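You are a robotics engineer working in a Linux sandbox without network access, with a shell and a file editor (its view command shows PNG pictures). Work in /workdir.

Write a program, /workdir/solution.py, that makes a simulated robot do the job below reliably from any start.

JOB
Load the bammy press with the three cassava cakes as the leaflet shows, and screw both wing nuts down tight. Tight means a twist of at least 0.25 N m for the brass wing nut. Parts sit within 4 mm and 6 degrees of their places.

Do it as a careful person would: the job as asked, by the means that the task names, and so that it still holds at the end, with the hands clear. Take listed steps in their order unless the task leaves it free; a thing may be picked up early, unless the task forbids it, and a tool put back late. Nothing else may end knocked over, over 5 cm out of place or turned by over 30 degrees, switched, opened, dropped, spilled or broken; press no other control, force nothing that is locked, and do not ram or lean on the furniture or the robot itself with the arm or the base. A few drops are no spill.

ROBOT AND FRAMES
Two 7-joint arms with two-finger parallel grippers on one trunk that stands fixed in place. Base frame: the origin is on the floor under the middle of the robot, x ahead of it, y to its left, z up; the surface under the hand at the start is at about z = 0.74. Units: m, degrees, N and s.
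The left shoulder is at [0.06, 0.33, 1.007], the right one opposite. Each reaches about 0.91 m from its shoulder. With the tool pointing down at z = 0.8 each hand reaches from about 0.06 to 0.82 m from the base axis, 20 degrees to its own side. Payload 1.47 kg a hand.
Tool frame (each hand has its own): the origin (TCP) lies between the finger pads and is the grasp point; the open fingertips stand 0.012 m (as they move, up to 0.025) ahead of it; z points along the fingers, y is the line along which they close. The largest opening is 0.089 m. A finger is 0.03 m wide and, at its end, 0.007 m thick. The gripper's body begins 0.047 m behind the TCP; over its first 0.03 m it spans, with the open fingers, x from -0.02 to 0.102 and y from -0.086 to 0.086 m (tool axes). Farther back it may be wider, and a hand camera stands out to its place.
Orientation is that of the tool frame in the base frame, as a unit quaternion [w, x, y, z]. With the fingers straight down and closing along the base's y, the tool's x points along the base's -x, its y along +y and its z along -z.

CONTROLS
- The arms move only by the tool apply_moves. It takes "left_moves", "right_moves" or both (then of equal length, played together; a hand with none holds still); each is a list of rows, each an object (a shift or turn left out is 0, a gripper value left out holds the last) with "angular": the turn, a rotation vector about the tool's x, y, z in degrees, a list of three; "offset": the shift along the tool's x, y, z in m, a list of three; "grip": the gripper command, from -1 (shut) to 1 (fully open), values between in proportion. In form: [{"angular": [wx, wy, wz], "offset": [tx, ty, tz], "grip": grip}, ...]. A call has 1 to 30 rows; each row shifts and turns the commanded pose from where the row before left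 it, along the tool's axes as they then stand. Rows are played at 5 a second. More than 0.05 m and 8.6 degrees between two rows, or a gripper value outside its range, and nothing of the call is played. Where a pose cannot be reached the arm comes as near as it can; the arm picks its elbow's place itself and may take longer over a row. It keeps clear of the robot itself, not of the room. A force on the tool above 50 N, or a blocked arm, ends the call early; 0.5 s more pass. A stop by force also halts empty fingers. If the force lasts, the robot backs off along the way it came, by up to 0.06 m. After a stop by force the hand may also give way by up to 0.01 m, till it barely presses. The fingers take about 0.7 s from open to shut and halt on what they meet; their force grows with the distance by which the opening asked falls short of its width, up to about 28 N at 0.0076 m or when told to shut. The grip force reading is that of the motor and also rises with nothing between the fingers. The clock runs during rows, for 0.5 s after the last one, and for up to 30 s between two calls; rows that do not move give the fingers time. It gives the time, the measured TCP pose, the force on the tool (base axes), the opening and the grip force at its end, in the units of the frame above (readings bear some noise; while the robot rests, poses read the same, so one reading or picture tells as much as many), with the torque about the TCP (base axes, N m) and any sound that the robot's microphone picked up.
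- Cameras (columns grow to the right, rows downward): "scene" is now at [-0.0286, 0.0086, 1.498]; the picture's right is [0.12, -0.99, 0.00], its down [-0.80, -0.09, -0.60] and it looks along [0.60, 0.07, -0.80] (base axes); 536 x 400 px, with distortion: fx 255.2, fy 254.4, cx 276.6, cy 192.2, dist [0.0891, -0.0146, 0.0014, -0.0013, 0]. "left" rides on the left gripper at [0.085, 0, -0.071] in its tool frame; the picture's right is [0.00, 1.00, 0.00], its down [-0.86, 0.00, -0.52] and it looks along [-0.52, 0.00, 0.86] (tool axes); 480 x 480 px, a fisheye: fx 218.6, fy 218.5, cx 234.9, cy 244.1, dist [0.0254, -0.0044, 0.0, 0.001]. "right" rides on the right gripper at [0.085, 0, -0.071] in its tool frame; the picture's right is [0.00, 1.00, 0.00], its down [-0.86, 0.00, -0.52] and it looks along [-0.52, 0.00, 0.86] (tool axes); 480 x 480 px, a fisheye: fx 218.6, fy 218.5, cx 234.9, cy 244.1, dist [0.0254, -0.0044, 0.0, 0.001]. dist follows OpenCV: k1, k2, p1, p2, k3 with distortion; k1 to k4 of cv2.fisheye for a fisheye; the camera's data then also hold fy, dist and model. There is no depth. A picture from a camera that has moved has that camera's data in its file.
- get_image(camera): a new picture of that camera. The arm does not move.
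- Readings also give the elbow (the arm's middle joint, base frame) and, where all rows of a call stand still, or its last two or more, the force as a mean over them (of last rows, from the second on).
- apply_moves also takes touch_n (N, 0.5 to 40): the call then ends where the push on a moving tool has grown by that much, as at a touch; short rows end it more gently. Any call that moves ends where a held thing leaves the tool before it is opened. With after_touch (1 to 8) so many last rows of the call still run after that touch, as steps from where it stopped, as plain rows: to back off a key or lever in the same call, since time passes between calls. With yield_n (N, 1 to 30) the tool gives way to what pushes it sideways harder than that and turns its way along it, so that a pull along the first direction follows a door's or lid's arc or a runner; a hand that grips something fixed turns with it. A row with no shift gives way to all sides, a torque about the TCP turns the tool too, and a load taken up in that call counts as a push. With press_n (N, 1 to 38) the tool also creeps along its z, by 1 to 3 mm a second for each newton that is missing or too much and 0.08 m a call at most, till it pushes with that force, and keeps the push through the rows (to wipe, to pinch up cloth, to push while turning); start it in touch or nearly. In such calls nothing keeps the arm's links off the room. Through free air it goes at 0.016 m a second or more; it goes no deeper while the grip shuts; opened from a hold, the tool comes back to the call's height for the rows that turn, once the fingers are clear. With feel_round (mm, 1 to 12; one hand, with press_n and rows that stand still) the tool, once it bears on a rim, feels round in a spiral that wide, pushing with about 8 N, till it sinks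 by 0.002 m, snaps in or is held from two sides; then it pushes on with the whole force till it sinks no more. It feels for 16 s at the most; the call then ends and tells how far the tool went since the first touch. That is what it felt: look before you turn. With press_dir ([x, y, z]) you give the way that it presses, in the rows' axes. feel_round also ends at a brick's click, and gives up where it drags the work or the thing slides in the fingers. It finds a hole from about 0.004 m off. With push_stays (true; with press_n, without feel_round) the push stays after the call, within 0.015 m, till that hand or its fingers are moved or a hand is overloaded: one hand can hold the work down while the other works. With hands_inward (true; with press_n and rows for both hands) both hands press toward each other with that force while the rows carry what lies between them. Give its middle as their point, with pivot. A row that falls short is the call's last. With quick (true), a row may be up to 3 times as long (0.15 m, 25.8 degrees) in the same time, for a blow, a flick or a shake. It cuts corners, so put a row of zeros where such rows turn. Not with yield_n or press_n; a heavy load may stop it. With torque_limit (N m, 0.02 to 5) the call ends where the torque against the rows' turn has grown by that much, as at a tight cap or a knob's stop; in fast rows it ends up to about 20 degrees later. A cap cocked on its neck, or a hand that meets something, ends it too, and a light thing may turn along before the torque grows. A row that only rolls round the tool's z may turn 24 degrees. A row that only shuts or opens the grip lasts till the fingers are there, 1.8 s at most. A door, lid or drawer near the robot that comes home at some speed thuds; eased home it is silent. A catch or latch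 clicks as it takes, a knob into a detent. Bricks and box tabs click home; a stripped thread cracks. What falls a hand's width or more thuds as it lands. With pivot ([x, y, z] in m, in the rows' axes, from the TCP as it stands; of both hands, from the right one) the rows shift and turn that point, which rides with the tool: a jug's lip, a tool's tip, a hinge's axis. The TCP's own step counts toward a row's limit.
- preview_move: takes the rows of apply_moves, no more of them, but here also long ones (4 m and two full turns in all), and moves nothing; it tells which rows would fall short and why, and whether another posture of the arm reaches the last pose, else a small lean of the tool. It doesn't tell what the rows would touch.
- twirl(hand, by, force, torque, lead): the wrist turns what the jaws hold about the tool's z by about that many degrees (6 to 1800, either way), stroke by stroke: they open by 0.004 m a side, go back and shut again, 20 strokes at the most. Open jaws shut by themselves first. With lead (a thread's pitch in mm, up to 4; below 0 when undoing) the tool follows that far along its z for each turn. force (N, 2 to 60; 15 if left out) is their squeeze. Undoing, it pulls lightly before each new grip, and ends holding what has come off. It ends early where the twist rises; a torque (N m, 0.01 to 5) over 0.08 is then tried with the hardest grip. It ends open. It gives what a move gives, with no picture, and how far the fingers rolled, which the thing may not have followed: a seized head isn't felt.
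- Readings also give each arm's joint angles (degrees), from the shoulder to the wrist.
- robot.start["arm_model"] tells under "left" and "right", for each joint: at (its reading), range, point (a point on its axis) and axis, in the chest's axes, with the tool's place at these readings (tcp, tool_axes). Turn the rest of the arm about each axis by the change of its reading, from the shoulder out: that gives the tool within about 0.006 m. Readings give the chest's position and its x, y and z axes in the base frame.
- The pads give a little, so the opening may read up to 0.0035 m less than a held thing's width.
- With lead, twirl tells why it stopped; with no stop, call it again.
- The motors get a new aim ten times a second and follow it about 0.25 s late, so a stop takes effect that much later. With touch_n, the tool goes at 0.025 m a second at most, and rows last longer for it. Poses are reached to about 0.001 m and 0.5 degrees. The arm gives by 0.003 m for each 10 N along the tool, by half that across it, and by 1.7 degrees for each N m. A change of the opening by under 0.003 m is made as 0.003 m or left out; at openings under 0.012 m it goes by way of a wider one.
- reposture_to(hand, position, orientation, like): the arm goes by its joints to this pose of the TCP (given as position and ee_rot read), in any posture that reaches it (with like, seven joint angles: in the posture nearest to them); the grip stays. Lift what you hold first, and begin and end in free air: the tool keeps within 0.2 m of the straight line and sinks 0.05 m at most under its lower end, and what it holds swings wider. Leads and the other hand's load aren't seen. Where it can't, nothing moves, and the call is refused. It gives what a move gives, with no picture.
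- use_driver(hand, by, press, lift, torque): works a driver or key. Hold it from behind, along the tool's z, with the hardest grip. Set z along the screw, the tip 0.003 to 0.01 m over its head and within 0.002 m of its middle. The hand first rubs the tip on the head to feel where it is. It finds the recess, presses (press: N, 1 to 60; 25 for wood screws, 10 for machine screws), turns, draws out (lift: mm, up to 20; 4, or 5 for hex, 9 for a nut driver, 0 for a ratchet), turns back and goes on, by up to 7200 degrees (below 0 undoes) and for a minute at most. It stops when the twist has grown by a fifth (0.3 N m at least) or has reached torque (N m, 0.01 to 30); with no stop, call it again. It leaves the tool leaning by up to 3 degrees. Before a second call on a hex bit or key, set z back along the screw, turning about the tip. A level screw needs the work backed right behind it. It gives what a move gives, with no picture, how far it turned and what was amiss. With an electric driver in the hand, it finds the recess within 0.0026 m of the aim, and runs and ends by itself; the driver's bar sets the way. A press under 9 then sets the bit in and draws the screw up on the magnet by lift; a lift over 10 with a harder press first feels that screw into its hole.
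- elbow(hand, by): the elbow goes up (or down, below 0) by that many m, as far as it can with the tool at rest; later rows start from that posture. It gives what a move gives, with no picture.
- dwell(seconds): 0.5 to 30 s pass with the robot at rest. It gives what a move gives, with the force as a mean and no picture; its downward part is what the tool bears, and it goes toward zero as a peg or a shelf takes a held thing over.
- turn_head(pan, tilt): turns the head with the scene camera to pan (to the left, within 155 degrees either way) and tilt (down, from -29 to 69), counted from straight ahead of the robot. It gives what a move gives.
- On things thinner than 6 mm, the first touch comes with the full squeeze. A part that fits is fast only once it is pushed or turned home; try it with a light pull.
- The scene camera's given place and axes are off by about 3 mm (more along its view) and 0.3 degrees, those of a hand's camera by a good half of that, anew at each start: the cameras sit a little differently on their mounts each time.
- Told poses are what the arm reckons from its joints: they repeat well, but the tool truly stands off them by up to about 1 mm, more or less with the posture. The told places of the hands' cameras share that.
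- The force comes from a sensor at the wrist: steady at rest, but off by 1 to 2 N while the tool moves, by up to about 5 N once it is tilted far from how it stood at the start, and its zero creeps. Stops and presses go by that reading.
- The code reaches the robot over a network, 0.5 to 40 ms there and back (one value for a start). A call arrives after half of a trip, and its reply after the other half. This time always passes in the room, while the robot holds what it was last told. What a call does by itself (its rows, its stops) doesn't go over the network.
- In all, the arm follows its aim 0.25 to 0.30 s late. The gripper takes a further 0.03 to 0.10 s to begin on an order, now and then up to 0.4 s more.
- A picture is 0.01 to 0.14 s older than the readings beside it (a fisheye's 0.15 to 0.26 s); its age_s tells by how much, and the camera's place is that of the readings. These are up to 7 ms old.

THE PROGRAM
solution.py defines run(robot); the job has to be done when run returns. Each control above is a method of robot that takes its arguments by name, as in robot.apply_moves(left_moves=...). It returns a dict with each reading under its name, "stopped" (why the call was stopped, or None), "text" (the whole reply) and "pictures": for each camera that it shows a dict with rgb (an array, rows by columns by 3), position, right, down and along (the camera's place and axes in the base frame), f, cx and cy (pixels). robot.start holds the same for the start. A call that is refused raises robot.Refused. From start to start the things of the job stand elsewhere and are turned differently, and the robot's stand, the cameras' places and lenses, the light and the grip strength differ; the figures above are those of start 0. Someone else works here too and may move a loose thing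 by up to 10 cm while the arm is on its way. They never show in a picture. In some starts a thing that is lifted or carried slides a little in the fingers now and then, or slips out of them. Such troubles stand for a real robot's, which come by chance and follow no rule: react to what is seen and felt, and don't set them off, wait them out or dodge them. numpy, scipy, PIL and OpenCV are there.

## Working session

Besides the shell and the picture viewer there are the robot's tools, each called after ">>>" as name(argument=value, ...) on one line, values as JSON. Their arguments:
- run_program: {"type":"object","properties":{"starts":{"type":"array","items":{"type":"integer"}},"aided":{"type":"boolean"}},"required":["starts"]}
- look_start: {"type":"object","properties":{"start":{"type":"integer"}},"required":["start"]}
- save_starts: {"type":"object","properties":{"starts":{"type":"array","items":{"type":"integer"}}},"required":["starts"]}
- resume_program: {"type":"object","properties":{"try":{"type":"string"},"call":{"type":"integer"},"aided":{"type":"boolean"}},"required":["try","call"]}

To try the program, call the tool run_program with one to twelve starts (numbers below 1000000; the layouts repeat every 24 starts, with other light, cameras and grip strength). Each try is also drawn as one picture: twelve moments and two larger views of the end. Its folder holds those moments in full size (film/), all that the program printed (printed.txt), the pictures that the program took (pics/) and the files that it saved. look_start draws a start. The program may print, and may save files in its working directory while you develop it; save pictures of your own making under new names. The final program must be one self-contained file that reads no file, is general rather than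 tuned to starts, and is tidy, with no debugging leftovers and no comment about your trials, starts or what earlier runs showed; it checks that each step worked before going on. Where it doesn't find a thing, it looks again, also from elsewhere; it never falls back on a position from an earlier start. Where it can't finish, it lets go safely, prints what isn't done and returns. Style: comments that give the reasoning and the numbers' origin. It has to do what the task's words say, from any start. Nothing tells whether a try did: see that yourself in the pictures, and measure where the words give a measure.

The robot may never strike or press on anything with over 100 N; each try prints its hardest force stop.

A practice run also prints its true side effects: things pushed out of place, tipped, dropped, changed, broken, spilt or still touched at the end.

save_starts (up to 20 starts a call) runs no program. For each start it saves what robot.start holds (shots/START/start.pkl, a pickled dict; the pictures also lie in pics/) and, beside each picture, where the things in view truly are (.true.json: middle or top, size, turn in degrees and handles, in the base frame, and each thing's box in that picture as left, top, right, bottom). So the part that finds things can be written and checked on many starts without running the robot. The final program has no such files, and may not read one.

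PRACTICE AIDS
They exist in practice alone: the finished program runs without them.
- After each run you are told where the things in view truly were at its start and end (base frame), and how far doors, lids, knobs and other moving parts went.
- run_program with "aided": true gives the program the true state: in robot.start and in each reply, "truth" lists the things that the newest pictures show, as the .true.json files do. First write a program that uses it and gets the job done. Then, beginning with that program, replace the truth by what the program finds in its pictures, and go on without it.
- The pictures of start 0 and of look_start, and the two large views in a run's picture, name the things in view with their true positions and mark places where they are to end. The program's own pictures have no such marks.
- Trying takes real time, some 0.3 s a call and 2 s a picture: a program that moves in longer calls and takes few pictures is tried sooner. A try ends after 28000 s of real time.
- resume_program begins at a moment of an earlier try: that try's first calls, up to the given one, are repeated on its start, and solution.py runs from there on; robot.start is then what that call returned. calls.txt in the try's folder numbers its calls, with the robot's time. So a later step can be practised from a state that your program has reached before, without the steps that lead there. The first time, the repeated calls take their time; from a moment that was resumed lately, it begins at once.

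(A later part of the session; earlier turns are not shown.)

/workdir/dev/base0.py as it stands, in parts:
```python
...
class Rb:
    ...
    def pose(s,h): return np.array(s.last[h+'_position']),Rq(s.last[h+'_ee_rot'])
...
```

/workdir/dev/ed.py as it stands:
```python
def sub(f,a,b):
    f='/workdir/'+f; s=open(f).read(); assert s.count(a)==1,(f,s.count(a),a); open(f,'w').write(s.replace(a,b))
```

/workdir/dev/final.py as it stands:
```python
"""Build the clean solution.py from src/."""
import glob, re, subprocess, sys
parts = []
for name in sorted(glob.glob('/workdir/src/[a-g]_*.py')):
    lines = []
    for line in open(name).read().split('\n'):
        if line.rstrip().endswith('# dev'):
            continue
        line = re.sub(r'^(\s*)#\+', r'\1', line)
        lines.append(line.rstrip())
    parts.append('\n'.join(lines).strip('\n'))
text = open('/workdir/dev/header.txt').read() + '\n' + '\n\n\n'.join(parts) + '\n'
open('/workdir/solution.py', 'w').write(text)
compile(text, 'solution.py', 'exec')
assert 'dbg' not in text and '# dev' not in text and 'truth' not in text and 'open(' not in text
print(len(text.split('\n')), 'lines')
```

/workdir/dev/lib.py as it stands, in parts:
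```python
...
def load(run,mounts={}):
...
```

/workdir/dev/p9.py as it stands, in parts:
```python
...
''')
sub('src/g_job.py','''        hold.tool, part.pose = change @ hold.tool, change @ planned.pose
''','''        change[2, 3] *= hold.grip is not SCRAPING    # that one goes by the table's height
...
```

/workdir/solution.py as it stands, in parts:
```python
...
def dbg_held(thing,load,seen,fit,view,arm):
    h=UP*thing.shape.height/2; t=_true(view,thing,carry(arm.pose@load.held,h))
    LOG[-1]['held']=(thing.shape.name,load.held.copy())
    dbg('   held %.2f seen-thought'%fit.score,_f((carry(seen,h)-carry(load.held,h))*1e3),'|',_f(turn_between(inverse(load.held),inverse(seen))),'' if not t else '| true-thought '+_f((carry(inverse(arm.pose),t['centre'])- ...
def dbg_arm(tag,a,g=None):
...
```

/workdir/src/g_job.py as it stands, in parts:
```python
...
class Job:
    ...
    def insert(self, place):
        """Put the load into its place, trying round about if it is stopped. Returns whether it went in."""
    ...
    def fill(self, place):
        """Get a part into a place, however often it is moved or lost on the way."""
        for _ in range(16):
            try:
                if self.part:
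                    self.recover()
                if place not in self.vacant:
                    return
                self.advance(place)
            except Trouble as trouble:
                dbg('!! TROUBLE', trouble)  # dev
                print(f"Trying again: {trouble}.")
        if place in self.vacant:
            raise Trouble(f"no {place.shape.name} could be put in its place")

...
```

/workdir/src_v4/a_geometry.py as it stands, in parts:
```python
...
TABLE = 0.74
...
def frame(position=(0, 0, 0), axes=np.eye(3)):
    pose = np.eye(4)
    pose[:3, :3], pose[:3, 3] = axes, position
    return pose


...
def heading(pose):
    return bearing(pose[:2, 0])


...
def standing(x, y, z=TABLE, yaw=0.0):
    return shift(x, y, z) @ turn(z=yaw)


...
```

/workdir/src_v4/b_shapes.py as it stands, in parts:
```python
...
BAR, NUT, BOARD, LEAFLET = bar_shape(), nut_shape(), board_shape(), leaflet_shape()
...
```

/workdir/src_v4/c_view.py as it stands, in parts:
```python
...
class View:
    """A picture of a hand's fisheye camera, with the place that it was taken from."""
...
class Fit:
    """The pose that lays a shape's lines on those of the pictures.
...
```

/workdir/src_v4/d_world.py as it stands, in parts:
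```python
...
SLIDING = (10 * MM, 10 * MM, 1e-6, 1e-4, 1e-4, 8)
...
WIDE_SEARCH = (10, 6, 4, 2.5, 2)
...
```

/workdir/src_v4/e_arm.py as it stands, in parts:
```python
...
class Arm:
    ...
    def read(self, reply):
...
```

```bash
cd /workdir && cp dev/clean_v5.py solution.py; for s in 299 300 307; do echo "--- $s"; grep calibrated runs/048_start$s/debug.txt; awk '/^== /{p=($2=="nut"||$2=="ring"||$2=="pan")} /TROUBLE/{print;next} p' runs/048_start$s/debug.txt | grep  '==\|held\|TROUBLE\|align\|lowered\|seated [a-z]\|measured' | sed 's/ T -\?0\.[0-9]* -\?0\.[0-9]* -\?0\.[0-9]*//; s/ stopped in.*/ S/; s/seen-thought/s-t/; s/true-thought/t-t/' | cut -c1-110 > v/$s.txt; wc -l v/$s.txt; done; awk '/^== nut/{exit} {print}' v/299.txt | head -70
```

```text
--- 299
calibrated left 0.92 [586.42 121.6 ] 89.99 [-0.46  3.39 -4.25] [ 0.06 -0.03  0.12]
calibrated right 0.81 [588.3 119.4] 89.94 [ 0.72  1.4  -1.23] [ 0.02  0.04 -0.03]
155 v/299.txt
--- 300
calibrated left 0.88 [587.98  20.94] 89.96 [ 1.94  1.82 -3.63] [-0.03  0.19 -0.05]
calibrated right 0.87 [587.51  18.87] 90.01 [ 0.29  1.85 -1.31] [-0.07 -0.06 -0.09]
87 v/300.txt
--- 307
calibrated left 0.92 [586.34  71.32] 89.91 [ 1.47  3.4  -4.04] [0.19 0.05 0.02]
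calibrated right 0.68 [587.85  68.23] 89.75 [-0.68  1.48  0.89] [0.08 0.02 0.16]
127 v/307.txt
== pan [0.52 0.37 0.74] left square lean 0 cost 0.1 59.4
   measured 1.00 pan 522.3 368.5 749.0 yaw 176.3 lean 0 | err -2.7 0.5 0.0 yaw -4 tilt 0
!! TROUBLE the pan is not where it was
== pan [0.59 0.37 0.74] left square lean 0 cost 0.0 110.2
   measured 1.00 pan 595.2 374.5 749.0 yaw 176.7 lean 0 | err -1.8 1.5 0.0 yaw -3 tilt 0
   measured 1.00 pan 595.0 374.5 749.0 yaw 176.7 lean 0 | err -2.0 1.5 -0.0 yaw -3 tilt 0
   held 0.89 s-t 0.0 -1.0 -0.1 | -0.0 0.0 0.0 | t-t 2.9 -0.4 0.0 tilt 0 w 82.0 sq 28.4
   held 0.98 s-t 0.0 1.7 0.7 | 0.0 0.0 -0.0 | t-t 2.4 0.5 -0.5 tilt 1 w 82.0 sq 27.3
   align 0.00 0 [0. 0.]
   lowered #87 t 141 w 82.0 sq 27.1 F -0.4 -0.3 -1.3 err 1.1 0.2 -0.4 | 0.2 -0.1 0.3 S
   align 0.98 111 [-0.3  0.1]
   seated pan 587.0 122.2 779.0 yaw 89.7 lean 0 | err -2.0 2.2 -0.0 yaw -90 tilt 0
== ring [0.54 0.51 0.74] left square lean 0 cost 0.2 144.0
   measured 1.00 ring 538.3 515.8 759.0 yaw 0.0 lean 0 | err -1.7 1.8 -0.0 yaw -134 tilt 0
   measured 1.00 ring 538.5 516.1 759.0 yaw 0.0 lean 0 | err -1.5 2.1 0.0 yaw -134 tilt 0
   held 0.93 s-t -0.0 0.1 -1.8 | 0.0 -0.0 0.0 | t-t 2.2 -0.7 -0.8 tilt 0 w 58.0 sq 27.8
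   held 0.81 s-t -0.0 0.7 0.7 | -0.0 -0.0 -0.0 | t-t 2.6 -1.0 1.1 tilt 0 w 58.0 sq 27.5
   align 0.00 0 [0. 0.]
   lowered #111 t 174 w 58.0 sq 27.7 F -0.3 -0.2 0.0 err -0.4 -0.0 0.5 | -0.2 0.0 0.1 S
   align 0.97 66 [-0.03 -0.17]
   seated ring 586.9 197.5 793.0 yaw 89.7 lean 0 | err -2.1 2.5 -0.0 yaw -165 tilt 0
== ring [0.45 0.15 0.74] left square lean 0 cost 0.0 177.7
   measured 1.00 ring 454.4 153.6 759.0 yaw 0.0 lean 0 | err -1.6 1.6 -0.0 yaw -113 tilt 0
   measured 1.00 ring 454.5 154.0 759.0 yaw 0.0 lean 0 | err -1.5 2.0 0.0 yaw -113 tilt 0
   held 0.96 s-t -0.0 0.9 -0.9 | -0.0 -0.0 0.0 | t-t 2.4 -0.8 -0.1 tilt 0 w 58.4 sq 27.9
   held 0.90 s-t 0.0 0.1 -0.1 | -0.0 0.0 0.0 | t-t 2.4 -1.4 0.5 tilt 1 w 58.4 sq 27.6
   align 0.97 161 [0.18 0.24]
   lowered #135 t 202 w 58.4 sq 27.5 F -0.1 -0.4 0.0 err 0.5 -0.9 0.9 | -0.2 0.0 0.2 S
   align 0.96 167 [-0.01  0.17]
   seated ring 587.3 121.4 793.0 yaw 89.7 lean 0 | err -1.7 2.4 -0.0 yaw -114 tilt 0
== ring [0.8  0.45 0.74] left  lean 12 cost 1.8 205.6
   measured 1.00 ring 797.7 447.4 759.0 yaw 0.0 lean 0 | err -2.3 1.4 -0.0 yaw 108 tilt 0
   measured 0.98 ring 797.6 447.2 759.0 yaw 0.0 lean 0 | err -2.4 1.2 -0.0 yaw 108 tilt 0
   held 0.76 s-t 0.1 -1.0 -0.3 | 0.0 -0.0 0.0 | t-t 2.1 -0.5 0.5 tilt 0 w 58.4 sq 27.4
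== ring [0.72 0.25 0.74] left square lean 0 cost 0.0 232.6
   measured 1.00 ring 720.9 245.4 759.0 yaw 179.9 lean 0 | err -2.1 1.4 -0.0 yaw 108 tilt 0
   measured 1.00 ring 720.6 245.3 759.0 yaw 179.9 lean 0 | err -2.4 1.3 0.0 yaw 108 tilt 0
   held 0.90 s-t -0.0 -0.6 -1.0 | -0.0 -0.0 0.0 | t-t 2.6 0.2 0.4 tilt 0 w 58.4 sq 28.0
   held 0.60 s-t 0.0 0.3 1.7 | -0.0 0.0 -0.0 | t-t 1.6 1.5 1.6 tilt 0 w 58.4 sq 27.7
   align 0.72 74 [-0.16 -0.  ]
   lowered #178 t 260 w 58.4 sq 27.5 F -0.8 -0.4 0.6 err 0.3 -0.2 6.9 | 0.3 -0.0 0.1 S
   held 0.74 s-t 0.0 0.4 1.8 | -0.0 0.0 -0.0 | t-t 1.5 1.4 1.1 tilt 2 w 58.4 sq 27.3
   align 0.00 0 [0. 0.]
   lowered #185 t 269 w 58.4 sq 28.3 F -0.3 -0.5 -0.1 err -0.2 -1.0 3.9 | -0.1 0.1 -0.4 S
   held 0.68 s-t -0.0 -0.4 0.6 | 0.0 -0.0 0.0 | t-t 2.0 1.1 -1.4 tilt 4 w 58.4 sq 27.8
   align 0.00 0 [0. 0.]
   lowered #192 t 278 w 58.4 sq 28.1 F -0.3 -1.0 0.6 err 0.3 -0.3 3.9 | -0.1 0.1 0.1 S
   held 0.82 s-t 0.6 0.2 -0.9 | -0.0 -2.6 0.0 | t-t 1.1 1.7 -1.8 tilt 3 w 58.4 sq 27.8
   align 0.00 0 [0. 0.]
   lowered #199 t 287 w 58.4 sq 27.6 F -0.6 -0.4 0.8 err -0.3 0.4 5.4 | 0.0 -0.3 0.0 S
   held 0.88 s-t 0.0 0.1 -0.0 | -0.0 -0.0 0.0 | t-t 0.7 1.1 -1.1 tilt 1 w 58.4 sq 27.5
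   align 0.00 0 [0. 0.]
   lowered #206 t 295 w 58.4 sq 28.1 F -0.5 -0.7 0.8 err 0.6 -0.1 5.1 | 0.2 0.0 -0.1 S
   held 0.86 s-t -0.0 -0.4 -0.3 | -0.0 -0.0 -0.0 | t-t 0.7 1.2 -0.5 tilt 1 w 58.4 sq 28.1
   align 0.00 0 [0. 0.]
   lowered #213 t 304 w 58.4 sq 27.7 F -0.2 -0.9 1.0 err 0.1 -0.3 -0.4 | 0.0 0.2 -0.4 S
   align 1.00 66 [ 0.23 -0.12]
   seated ring 586.1 45.9 793.0 yaw 89.7 lean 0 | err -0.9 0.9 -0.0 yaw -163 tilt 0
```

```bash
cd /workdir && awk '/^== nut/{p=1} p' runs/048_start299/debug.txt | grep -v 'tighten\|stroke\|pic \| over \|pressed\|down #\|shut #' | sed 's/ T -\?0\.[0-9]* -\?0\.[0-9]* -\?0\.[0-9]*//; s/ stopped in.*/ S/; s/seen-thought/s-t/; s/true-thought/t-t/' | cut -c1-125
```

```text
== nut [0.74 0.53 0.74] left  lean 12 cost 2.3 635.3
   measured 0.75 nut 742.1 534.2 751.7 yaw 35.8 lean 0 | err -1.9 1.2 -0.3 yaw 36 tilt 0
   measured 0.86 nut 742.0 534.3 751.7 yaw 36.2 lean 0 | err -2.0 1.3 -0.3 yaw 36 tilt 0
   held 0.87 s-t -0.0 -0.3 0.2 | 0.0 -0.0 0.0 | t-t 2.7 -0.2 -0.3 tilt 0 w 45.6 sq 27.7
== nut [0.62 0.37 0.74] left square lean 0 cost 0.3 664.0
   measured 1.00 nut 616.9 369.8 751.7 yaw -60.7 lean 0 | err -1.1 1.8 -0.3 yaw -61 tilt 0
   measured 0.95 nut 616.9 370.0 751.7 yaw -60.7 lean 0 | err -1.1 2.0 -0.3 yaw -61 tilt 0
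   held 0.86 s-t -0.0 0.3 -0.1 | -0.0 -0.0 -0.0 | t-t 2.5 0.1 -0.4 tilt 0 w 19.6 sq 28.1
   held 0.82 s-t 0.0 -0.5 2.7 | 0.0 0.0 -0.0 | t-t 2.1 -0.0 -0.1 tilt 1 w 19.6 sq 27.6
   align 0.81 129 [-0.61 -0.27]
   lowered #493 t 692 w 19.6 sq 28.6 F -0.4 -0.4 0.4 err 0.7 -0.2 2.9 | 0.2 0.2 0.1 S
   pulled #495 t 696 w 18.4 sq 27.4 F -0.4 0.0 -0.2 err -0.3 0.2 12.0 | -0.1 0.3 59.8  
   held 0.61 s-t 0.0 -0.3 2.0 | 0.0 0.0 0.0 | t-t 4.6 0.6 -1.6 tilt 13 w 18.4 sq 28.5
   align 0.85 128 [0.43 0.32]
   lowered #501 t 704 w 18.4 sq 27.9 F -0.1 -0.2 1.0 err -0.4 0.4 1.3 | -0.2 -0.2 -0.2 S
   pulled #503 t 708 w 18.4 sq 28.1 F 0.0 -0.3 0.0 err -0.0 -0.1 9.9 | -0.1 -0.2 59.8  
   held 0.61 s-t 0.0 -0.2 -0.3 | 0.0 0.0 0.0 | t-t 4.1 0.3 -3.6 tilt 13 w 18.4 sq 28.3
   align 0.92 125 [-0.14  0.13]
   lowered #509 t 716 w 18.4 sq 28.5 F -0.2 -0.1 0.7 err 0.4 -0.5 1.6 | 0.1 0.1 0.1 S
   pulled #511 t 721 w 18.4 sq 28.0 F -0.2 -0.4 -0.1 err -0.1 -0.2 10.1 | -0.2 0.2 60.0  
   held 0.58 s-t 0.0 0.1 0.4 | -0.0 0.0 0.0 | t-t 3.6 0.8 -3.3 tilt 13 w 18.4 sq 28.1
   align 0.80 127 [ 0.11 -0.42]
   lowered #517 t 729 w 18.4 sq 28.3 F -0.3 -0.1 0.8 err 0.1 0.5 0.9 | -0.2 0.0 0.1 S
   pulled #519 t 733 w 18.4 sq 27.9 F -0.1 -0.2 0.0 err 0.1 0.1 8.8 | 0.1 -0.3 60.0  
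   held 0.58 s-t 0.0 0.1 -0.1 | -0.0 0.0 0.0 | t-t 4.6 1.0 -2.8 tilt 13 w 18.4 sq 27.4
   align 0.90 126 [-0.02  0.09]
   lowered #525 t 742 w 18.4 sq 28.0 F -0.2 -0.4 0.7 err 0.1 0.1 1.2 | 0.2 0.2 -0.2 S
   pulled #527 t 746 w 18.4 sq 28.3 F 0.0 -0.1 0.0 err -0.2 0.2 9.7 | 0.2 -0.2 59.8  
   held 0.64 s-t 0.0 0.0 0.2 | -0.0 0.0 0.0 | t-t 4.2 1.2 -3.6 tilt 13 w 18.4 sq 27.4
   align 0.87 126 [0.22 0.13]
   lowered #533 t 754 w 18.4 sq 28.0 F 0.0 -0.5 0.6 err 0.5 -0.1 0.2 | -0.1 0.1 -0.0 S
   pulled #535 t 759 w 18.4 sq 27.9 F 0.0 -0.1 -0.3 err 0.1 0.0 8.7 | 0.2 0.2 59.9  
   held 0.65 s-t 0.0 0.3 0.2 | -0.0 -0.0 0.0 | t-t 4.4 0.4 -3.4 tilt 12 w 18.4 sq 28.3
   align 0.88 128 [-0.34 -0.14]
   lowered #541 t 767 w 18.4 sq 27.9 F -0.7 -0.3 0.2 err -0.3 -0.7 -0.1 | 0.2 -0.1 -0.2 S
   pulled #543 t 771 w 18.4 sq 27.5 F 0.0 -0.4 -0.2 err 0.1 -0.1 8.2 | 0.1 -0.1 59.8  
   held 0.65 s-t -0.0 0.1 -0.3 | -0.0 0.0 0.0 | t-t 4.2 0.7 -4.1 tilt 12 w 18.4 sq 27.9
   align 0.93 126 [-0.05  0.2 ]
   lowered #549 t 779 w 18.4 sq 27.6 F -0.3 0.0 0.4 err 0.1 0.1 1.9 | 0.1 0.1 -0.2 S
   pulled #551 t 783 w 18.4 sq 27.9 F -0.3 0.0 -0.2 err -0.5 -0.5 10.4 | 0.0 0.2 60.0  
   held 0.67 s-t -0.0 -0.3 0.2 | 0.0 0.0 0.0 | t-t 3.9 -0.0 -3.2 tilt 12 w 18.4 sq 27.5
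   align 0.90 126 [ 0.16 -0.18]
   lowered #557 t 792 w 18.4 sq 28.2 F -0.1 -0.7 0.2 err -0.0 0.6 1.1 | -0.1 -0.4 -0.2 S
   pulled #559 t 796 w 18.4 sq 27.8 F -0.3 -0.3 0.1 err -0.3 0.6 9.6 | -0.3 -0.4 59.7  
   held 0.61 s-t 0.0 0.3 0.0 | -0.0 0.0 0.0 | t-t 3.7 1.2 -4.0 tilt 12 w 18.4 sq 28.4
   align 0.77 128 [-0.01  0.04]
   lowered #565 t 804 w 18.4 sq 27.5 F 0.0 -0.2 0.4 err 0.3 -0.1 0.9 | 0.3 0.2 0.1 S
   pulled #567 t 808 w 18.4 sq 28.0 F 0.2 0.0 -0.4 err 0.2 0.4 9.0 | -0.2 0.2 60.0  
   held 0.65 s-t 0.0 0.2 0.2 | -0.0 0.0 0.0 | t-t 3.7 0.5 -3.1 tilt 12 w 18.4 sq 28.2
   align 0.85 126 [-0.16  0.12]
   lowered #573 t 817 w 18.4 sq 28.2 F -0.3 0.0 0.4 err 0.2 -0.2 0.7 | -0.2 0.1 -0.0 S
   pulled #575 t 821 w 18.4 sq 27.7 F 0.2 0.1 -0.4 err -0.1 -0.8 8.8 | -0.2 0.3 60.1  
   held 0.59 s-t 0.0 0.1 0.5 | -0.0 0.0 0.0 | t-t 4.3 0.1 -3.5 tilt 12 w 18.4 sq 28.1
   align 0.79 127 [-0.06 -0.16]
   lowered #581 t 829 w 18.4 sq 28.0 F 0.6 -0.1 0.4 err -0.2 -0.4 0.9 | 0.0 0.2 -0.2 S
   pulled #583 t 834 w 18.4 sq 28.1 F 0.2 0.5 -0.5 err -0.1 -0.0 9.7 | -0.3 0.2 60.0  
   held 0.61 s-t 0.0 -0.3 0.8 | 0.0 0.0 0.0 | t-t 3.7 0.7 -2.1 tilt 11 w 18.0 sq 27.8
   align 0.95 126 [0.17 0.08]
   lowered #589 t 842 w 18.0 sq 28.2 F 0.2 0.5 0.4 err 0.5 0.2 1.5 | -0.2 0.0 -0.0 S
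   pulled #591 t 846 w 18.0 sq 28.3 F 0.1 0.1 -0.4 err 0.6 0.3 9.7 | -0.5 0.0 59.9  
   held 0.61 s-t 0.0 0.1 -0.1 | -0.0 0.0 0.0 | t-t 4.2 1.1 -3.1 tilt 11 w 18.0 sq 28.2
   align 0.82 128 [-0.16  0.13]
   lowered #597 t 854 w 18.0 sq 27.6 F 1.3 0.4 0.2 err 0.8 0.1 1.8 | 0.1 0.1 0.1 S
   pulled #599 t 857 w 18.0 sq 27.6 F 1.9 0.5 1.5 err 1.0 0.3 1.4 | 0.1 -0.1 60.0 S
== nut [ 0.7  -0.37  0.74] right square lean 0 cost 0.3 591.8
   measured 0.84 nut 699.9 -373.3 751.7 yaw 68.2 lean 0 | err -2.1 1.7 -0.3 yaw 68 tilt 0
   measured 0.83 nut 699.8 -373.4 751.7 yaw 68.4 lean 0 | err -2.2 1.6 -0.3 yaw 68 tilt 0
   held 0.85 s-t 0.0 1.2 -0.3 | -0.0 0.0 0.0 | t-t 1.1 3.1 -0.5 tilt 0 w 18.4 sq 28.0
   STOPPED apply_moves #692 S
!! TROUBLE the right arm did not get where it was sent (stopped in row 8 (right hand): the held thing left the tool; the comm
   held 0.00 s-t -0.0 -0.0 -0.0 | -0.0 -0.0 0.0 | t-t 17.4 5.8 59.6 tilt 102 w 0.0 sq 22.2
      odd nut level 0.37 odd 0.66 77 deg
      found nut [ 0.68 -0.26  0.75] lean 77
      odd nut level 0.40 odd 0.62 73 deg
   measured 0.62 nut 678.0 -259.2 755.4 yaw 153.4 lean 73 | err -0.0 -1.2 7.4 yaw -28 tilt 102
   on top #716 t 1035 w 0.0 sq 22.6 F -0.4 0.1 0.5 err -0.6 0.2 -4.1 | 0.2 0.1 0.2  
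   dragged #717 t 1037 w 0.0 sq 22.4 F 0.5 -0.4 3.5 err 11.2 18.1 -9.3 | 0.1 0.1 -0.2  
   dragged #718 t 1039 w 0.0 sq 22.7 F 0.1 -1.3 3.1 err 6.9 10.8 -10.9 | 0.1 -0.0 -0.2  
!! TROUBLE no nut can be taken
      odd nut level 0.33 odd 0.67 81 deg
      found nut [ 0.68 -0.25  0.75] lean 81
      odd nut level 0.34 odd 0.61 83 deg
   measured 0.61 nut 675.0 -252.8 750.6 yaw 143.7 lean 83 | err -3.0 1.2 2.6 yaw -36 tilt 102
   on top #739 t 1070 w 0.0 sq 23.1 F -0.3 0.1 0.5 err 0.4 1.0 -1.8 | 0.1 0.1 0.0 S
   dragged #740 t 1072 w 0.0 sq 23.0 F -1.3 0.9 5.1 err 13.7 18.2 -1.8 | -0.1 0.0 -0.1  
   dragged #741 t 1073 w 0.0 sq 22.3 F -0.2 -0.1 0.3 err 8.4 11.6 -3.9 | 0.1 0.2 0.0  
   dragged #742 t 1075 w 0.0 sq 22.6 F -0.2 0.2 0.2 err 4.5 5.4 -14.5 | 0.1 0.1 0.0  
!! TROUBLE no nut can be taken
      odd nut level 0.31 odd 0.69 78 deg
      found nut [ 0.68 -0.25  0.75] lean 78
== nut [ 0.67 -0.26  0.75] right  lean 0 cost 0.1 1092.1
      odd nut level 0.20 odd 0.60 71 deg
   measured 0.60 nut 678.7 -252.0 748.8 yaw 155.9 lean 71 | err -2.3 0.0 0.8 yaw -28 tilt 102
      odd nut level 0.26 odd 0.56 88 deg
   measured 0.56 nut 677.5 -252.0 751.2 yaw 148.7 lean 88 | err -3.5 0.0 3.2 yaw -28 tilt 102
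!! TROUBLE the nut lies otherwise than was thought
== nut [ 0.67 -0.26  0.75] right  lean 0 cost 0.0 1124.4
      odd nut level 0.27 odd 0.61 63 deg
   measured 0.61 nut 677.5 -251.8 751.4 yaw 147.8 lean 63 | err -3.5 0.2 3.4 yaw -28 tilt 102
      odd nut level 0.20 odd 0.55 78 deg
   measured 0.55 nut 678.8 -251.3 750.6 yaw 152.8 lean 78 | err -2.2 0.7 2.6 yaw -28 tilt 102
!! TROUBLE the nut lies otherwise than was thought
== nut [ 0.67 -0.26  0.75] right  lean 0 cost 0.0 1158.8
      odd nut level 0.29 odd 0.61 75 deg
   measured 0.61 nut 678.7 -251.4 748.1 yaw 153.5 lean 75 | err -2.3 0.6 0.1 yaw -28 tilt 102
      odd nut level 0.27 odd 0.59 71 deg
   measured 0.59 nut 678.9 -251.6 748.8 yaw 154.2 lean 71 | err -2.1 0.4 0.8 yaw -28 tilt 102
   held 0.55 s-t -0.0 1.0 -4.3 | 0.0 0.0 -0.0 | t-t -0.6 2.5 0.3 tilt 101 w 45.6 sq 27.5
== nut [ 0.63 -0.1   0.74] right  lean 12 cost 2.1 1210.2
      gone nut [ 0.63 -0.1   0.75] 0.23 4
      odd nut level 0.29 odd 0.67 71 deg
      found nut [ 0.63 -0.09  0.75] lean 71
!! TROUBLE the nut is not where it was
      odd nut level 0.37 odd 0.66 67 deg
   measured 0.66 nut 634.3 -86.3 747.3 yaw 132.0 lean 67 | err -1.7 1.7 0.3 yaw -49 tilt 118
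   on top #836 t 1237 w 0.0 sq 18.8 F -0.2 0.2 0.5 err 0.2 0.2 1.7 | 0.2 0.0 -0.0 S
   dragged #837 t 1239 w 0.0 sq 19.6 F 0.0 0.2 1.0 err -38.3 0.2 -7.1 | -0.0 0.0 -0.0  
!! TROUBLE no nut can be taken
      odd nut level 0.35 odd 0.64 70 deg
      found nut [ 0.63 -0.09  0.75] lean 70
      odd nut level 0.36 odd 0.68 75 deg
   measured 0.68 nut 631.1 -88.7 750.8 yaw 136.0 lean 75 | err -2.9 -0.7 2.8 yaw -50 tilt 102
   on top #858 t 1275 w 0.0 sq 19.1 F -0.1 0.4 0.7 err -0.2 -0.6 -3.5 | 0.1 -0.2 -0.0 S
   dragged #859 t 1278 w 0.0 sq 18.8 F -0.9 0.9 3.0 err 34.1 14.8 -4.2 | 0.1 -0.2 -0.1  
   dragged #860 t 1280 w 0.0 sq 19.2 F -0.5 -0.1 1.4 err 21.9 9.7 -6.8 | 0.1 -0.1 -0.0  
   dragged #861 t 1282 w 0.0 sq 19.0 F -0.6 0.2 0.3 err 11.1 5.8 -17.7 | 0.1 -0.2 -0.1  
!! TROUBLE no nut can be taken
      found nut [ 0.62 -0.1   0.75] lean 0
== nut [ 0.62 -0.1   0.74] right  lean 12 cost 2.6 1296.3
   measured 0.95 nut 615.3 -96.6 751.7 yaw 99.8 lean 0 | err -1.7 2.4 -0.3 yaw -81 tilt 0
   measured 0.94 nut 615.5 -96.6 751.7 yaw 100.6 lean 0 | err -1.5 2.4 -0.3 yaw -81 tilt 0
   held 0.62 s-t -0.5 -0.0 -2.4 | 0.0 -0.0 -0.0 | t-t 2.0 1.5 -1.0 tilt 0 w 4.0 sq 25.6
== nut [ 0.62 -0.1   0.74] right square lean 0 cost 0.6 1324.0
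   measured 0.95 nut 618.2 -103.7 751.7 yaw 82.0 lean 0 | err -1.8 1.3 -0.3 yaw -98 tilt 0
   measured 0.95 nut 618.1 -103.9 751.7 yaw 82.1 lean 0 | err -1.9 1.1 -0.3 yaw -98 tilt 0
   held 0.95 s-t -0.0 1.1 -0.8 | -0.0 -0.0 -0.0 | t-t -0.7 2.0 -0.8 tilt 0 w 20.0 sq 27.1
   STOPPED apply_moves #907 S
!! TROUBLE the right arm did not get where it was sent (stopped in row 5 (right hand): the held thing left the tool; the comm
   held 0.00 s-t -0.0 0.0 0.0 | -0.0 0.0 0.0 | t-t -15.7 7.1 106.8 tilt 0 w 0.0 sq 22.2
      found nut [ 0.62 -0.1   0.75] lean 0
== nut [ 0.62 -0.1   0.74] right square lean 0 cost 1.6 1362.7
   measured 0.91 nut 618.6 -104.1 751.7 yaw 84.6 lean 0 | err -1.4 0.9 -0.3 yaw -96 tilt 0
   measured 0.95 nut 618.8 -104.3 751.7 yaw 83.7 lean 0 | err -1.2 0.7 -0.3 yaw -96 tilt 0
   held 0.95 s-t 0.0 1.2 -0.4 | -0.0 -0.0 -0.0 | t-t -1.4 2.7 -0.4 tilt 0 w 19.6 sq 27.5
   held 1.00 s-t -0.0 -0.5 -0.6 | 0.0 -0.0 0.0 | t-t -1.9 -0.1 0.6 tilt 0 w 19.6 sq 27.9
   align 0.98 62 [0.09 0.17]
   lowered #941 t 1386 w 19.2 sq 27.8 F 0.0 -0.1 0.6 err 0.4 0.2 1.2 | -0.1 -0.2 0.0 S
   pulled #943 t 1390 w 19.2 sq 27.8 F -0.2 0.1 0.0 err -0.0 0.1 1.1 | 0.3 0.1 59.9 S
```

```bash
cd /workdir && python dev/seq.py 047_start307 'range(74,92)' | cut -c1-60; python dev/seq.py 047_start300 'range(39,50)' '[40,41,42,43,44]' | cut -c1-60; cp v/a.png v/b.png
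python - <<'E'
import glob,cv2,numpy as np
fs=[f for f in sorted(glob.glob('/workdir/runs/047_start307/pics/*.png')) if 'scene' not in f and not f.split('/')[-1].startswith('000')]
print(len(fs))
E
```

```text
74 #373 536.4 aaaad r [ 745. -253.  811.] z [-0. -0. -1.] y 
75 #376 542.1 ad r [586.  -9. 881.] z [-0.  0. -1.] y [ 1.  
76 #382 549.7 aaaad r [587.  -8. 889.] z [-0.  0. -1.] y [ 1
77 #388 558.6 arrad l [695. 101. 887.] z [ 0.16 -0.2  -0.97]
78 #392 563.0 aad l [706.  85. 814.] z [ 0.15 -0.21 -0.97] y
79 #399 577.3 aarrad r [725. -72. 859.] z [-0.16  0.74 -0.66
80 #406 590.5 aarrad l [724. 124. 874.] z [-0.15 -0.59 -0.8 
81 #410 595.0 aad l [713.  82. 815.] z [-0.15 -0.58 -0.8 ] y
82 #416 602.5 aaaad l [706.  55. 803.] z [-0.16 -0.58 -0.8 ]
83 #426 624.4 aaaaaarad l [470. 185. 885.] z [ 0.  0. -1.] y
84 #430 628.4 aad l [471. 185. 810.] z [-0. -0. -1.] y [-1. 
85 #436 635.7 aaaad l [470. 185. 790.] z [ 0.  0. -1.] y [-1
86 #439 639.5 ad l [466.  72. 893.] z [-0.01 -0.   -1.  ] y 
87 #445 650.8 aaaad l [586.  72. 913.] z [-0. -0. -1.] y [-1
88 #450 656.1 arad l [668.  55. 897.] z [-0. -0. -1.] y [-1.
89 #454 660.5 aad l [669.  55. 822.] z [ 0.01 -0.   -1.  ] y
90 #460 667.8 aaaad l [669.  54. 802.] z [-0. -0. -1.] y [-1
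91 #469 681.8 aaaaarad l [695. 135. 887.] z [ 0.  0. -1.] y 
39 #181 267.2 aaaaad l [587. -54. 846.] z [ 0.  0. -1.] y [ 
40 #188 275.9 aaaaad l [587. -54. 846.] z [-0.  0. -1.] y [ 
41 #195 285.5 aaaaad l [588. -54. 855.] z [-0. -0. -1.] y [ 
42 #201 296.1 aarad l [591. -57. 928.] z [-0. -0. -1.] y [-0
43 #206 303.5 arad l [589. -57. 928.] z [-0.  0. -1.] y [ 0.
44 #211 318.8 arad l [588. -51. 928.] z [-0. -0. -1.] y [-0.
45 #216 326.4 arad l [588. -49. 928.] z [ 0.01 -0.   -1.  ] 
46 #221 332.4 arad l [585. -45. 937.] z [ 0.02 -0.06 -1.  ] 
47 #225 337.0 aad l [588. -55. 856.] z [-0.  0. -1.] y [-0.8
48 #231 344.9 aaaad l [588. -54. 836.] z [ 0. -0. -1.] y [-0
49 #234 351.3 ad l [589. -55. 845.] z [-0.  0. -1.] y [ 1. -
104
```

```bash
cd /workdir && python - <<'E'
import glob,cv2,numpy as np
def pics(run): return [f for f in sorted(glob.glob(f'/workdir/runs/{run}/pics/*.png')) if 'scene' not in f and not f.split('/')[-1].startswith('000')]
a=cv2.imread('v/b.png')[:300]
fs=pics('047_start307'); ims=[]
for i in (77,78,79,80,81):
    im=cv2.resize(cv2.imread(fs[i]),(300,300),interpolation=cv2.INTER_AREA); im=(255*(im/255.)**.75).astype(np.uint8); cv2.putText(im,str(i),(4,16),0,.6,(0,255,255),1); ims.append(im)
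cv2.imwrite('v/a.png',np.vstack([a,np.hstack(ims)]))
E
```

```text
(no output)
```

View /workdir/v/a.png

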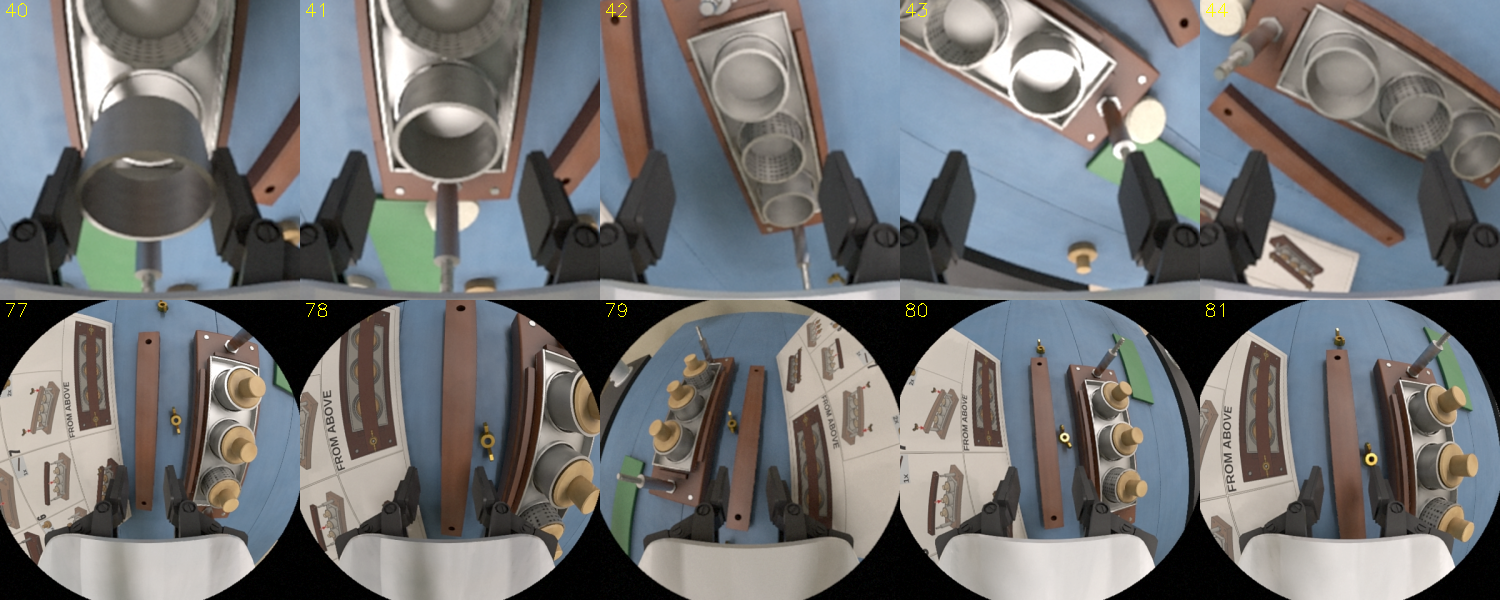

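```bash
cd /workdir && awk '/def review/,/def stray/' src/d_world.py | head -60; cat > dev/t27.py <<'E'
exec(open('/workdir/dev/lib.py').read())
run='/workdir/runs/047_start307'
fs=[f for f in sorted(glob.glob(run+'/pics/*.json')) if 'scene' not in f and not f.split('/')[-1].startswith('000')]
C=np.array([[0,1,0],[-.86,0,-.52],[-.52,0,.86]]).T; C/=np.linalg.norm(C,axis=0)
M={'l':np.r_[1.47e-3,3.4e-3,-4.04e-3,.19,.05,.02],'r':np.r_[-.68e-3,1.48e-3,.89e-3,.08,.02,.16]}
for i in (9,10,13,14,66,70,77,78,79,80,81):
    p=json.load(open(fs[i])); p['rgb']=cv2.imread(fs[i][:-4]+'png')[...,::-1]
    T=np.array([p['right'],p['down'],p['along']]).T@np.linalg.inv(C); tcp=np.array(p['position'])-T@np.array([.085,0,-.071])
    h=fs[i].split('_')[-1][0]; v=View(p,frame(tcp,T),.06,M[h],np.eye(4))
    best=max((Fit([v],BAR,standing(.718+dx,.07+dy,TABLE,90),SLIDING,WIDE_SEARCH) for dx in(-.008,0,.008) for dy in (-.02,-.01,0,.01,.02)),key=lambda f:f.score)
    print(i,h,'%.2f %d'%(best.score,best.count),best.pose[:2,3]*1e3,'%.1f'%heading(best.pose))
E
python dev/t27.py
```

```text
    def review(self, view, wanted=None):
        """Forget the loose things that a picture shows to be gone, and find where they are now."""
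        for thing in [thing for thing in self.things if not thing.fixed]:
            others = self.bodies(thing, thing.pose)
            plain = (np.linalg.norm(thing.middle[:2] - view.eye[:2]) < view.eye[2] - TABLE and lean(thing.pose) < 8
                     and view.shows(carry(thing.pose, thing.shape.corners), others).mean() > 0.7)
            if plain or thing is wanted:
                fit = max((Fit([view], look_of(thing.shape, thing.pose), thing.pose, SLIDING, reaches, others)
                           for reaches in (WIDE_SEARCH, WIDE_SEARCH[2:])), key=lambda fit: fit.score)
                if fit.score < 0.3 or apart(fit.pose, thing.pose) > 9 * MM:
                    dbg('      gone', thing.shape.name, thing.middle, '%.2f %.0f' % (fit.score, apart(fit.pose, thing.pose) / MM))  # dev
                    self.things.remove(thing)
        for shape in COUNT:
            if not self.complete(shape):
                self.discover([view], shape)
9 l 0.93 182 [716.4189  71.456 ] 89.9
10 l 1.00 182 [716.3977  70.5443] 90.0
13 r 0.98 182 [717.5688  68.122 ] 89.8
14 r 0.96 182 [717.8514  67.0994] 89.8
66 l 1.00 126 [716.0846  70.4087] 89.9
70 r 1.00 136 [718.103   67.5123] 89.7
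77 l 0.96 182 [715.7962  71.3675] 89.8
78 l 1.00 134 [702.1995  44.1588] 90.0
79 r 0.98 182 [704.9221  40.8451] 90.0
80 l 1.00 174 [703.4411  45.0642] 90.1
81 l 1.00 126 [703.3559  45.1764] 90.1
```

```bash
cd /workdir && python - <<'E'
import sys; sys.path.insert(0,'dev')
from ed import sub
sub('src/g_job.py','''        for _ in range(16):
            try:''','''        for _ in range(28):    # righting one fallen part may take several of these
            try:''')
E
python dev/final.py; awk 'length>120' solution.py; grep -n 'dbg\|# dev\|truth\|open(' solution.py; python -m py_compile solution.py; diff dev/clean_v5.py solution.py; cp solution.py dev/clean_v6.py
```

```text
1778 lines
1740c1740
<         for _ in range(16):
---
>         for _ in range(28):    # righting one fallen part may take several of these
```

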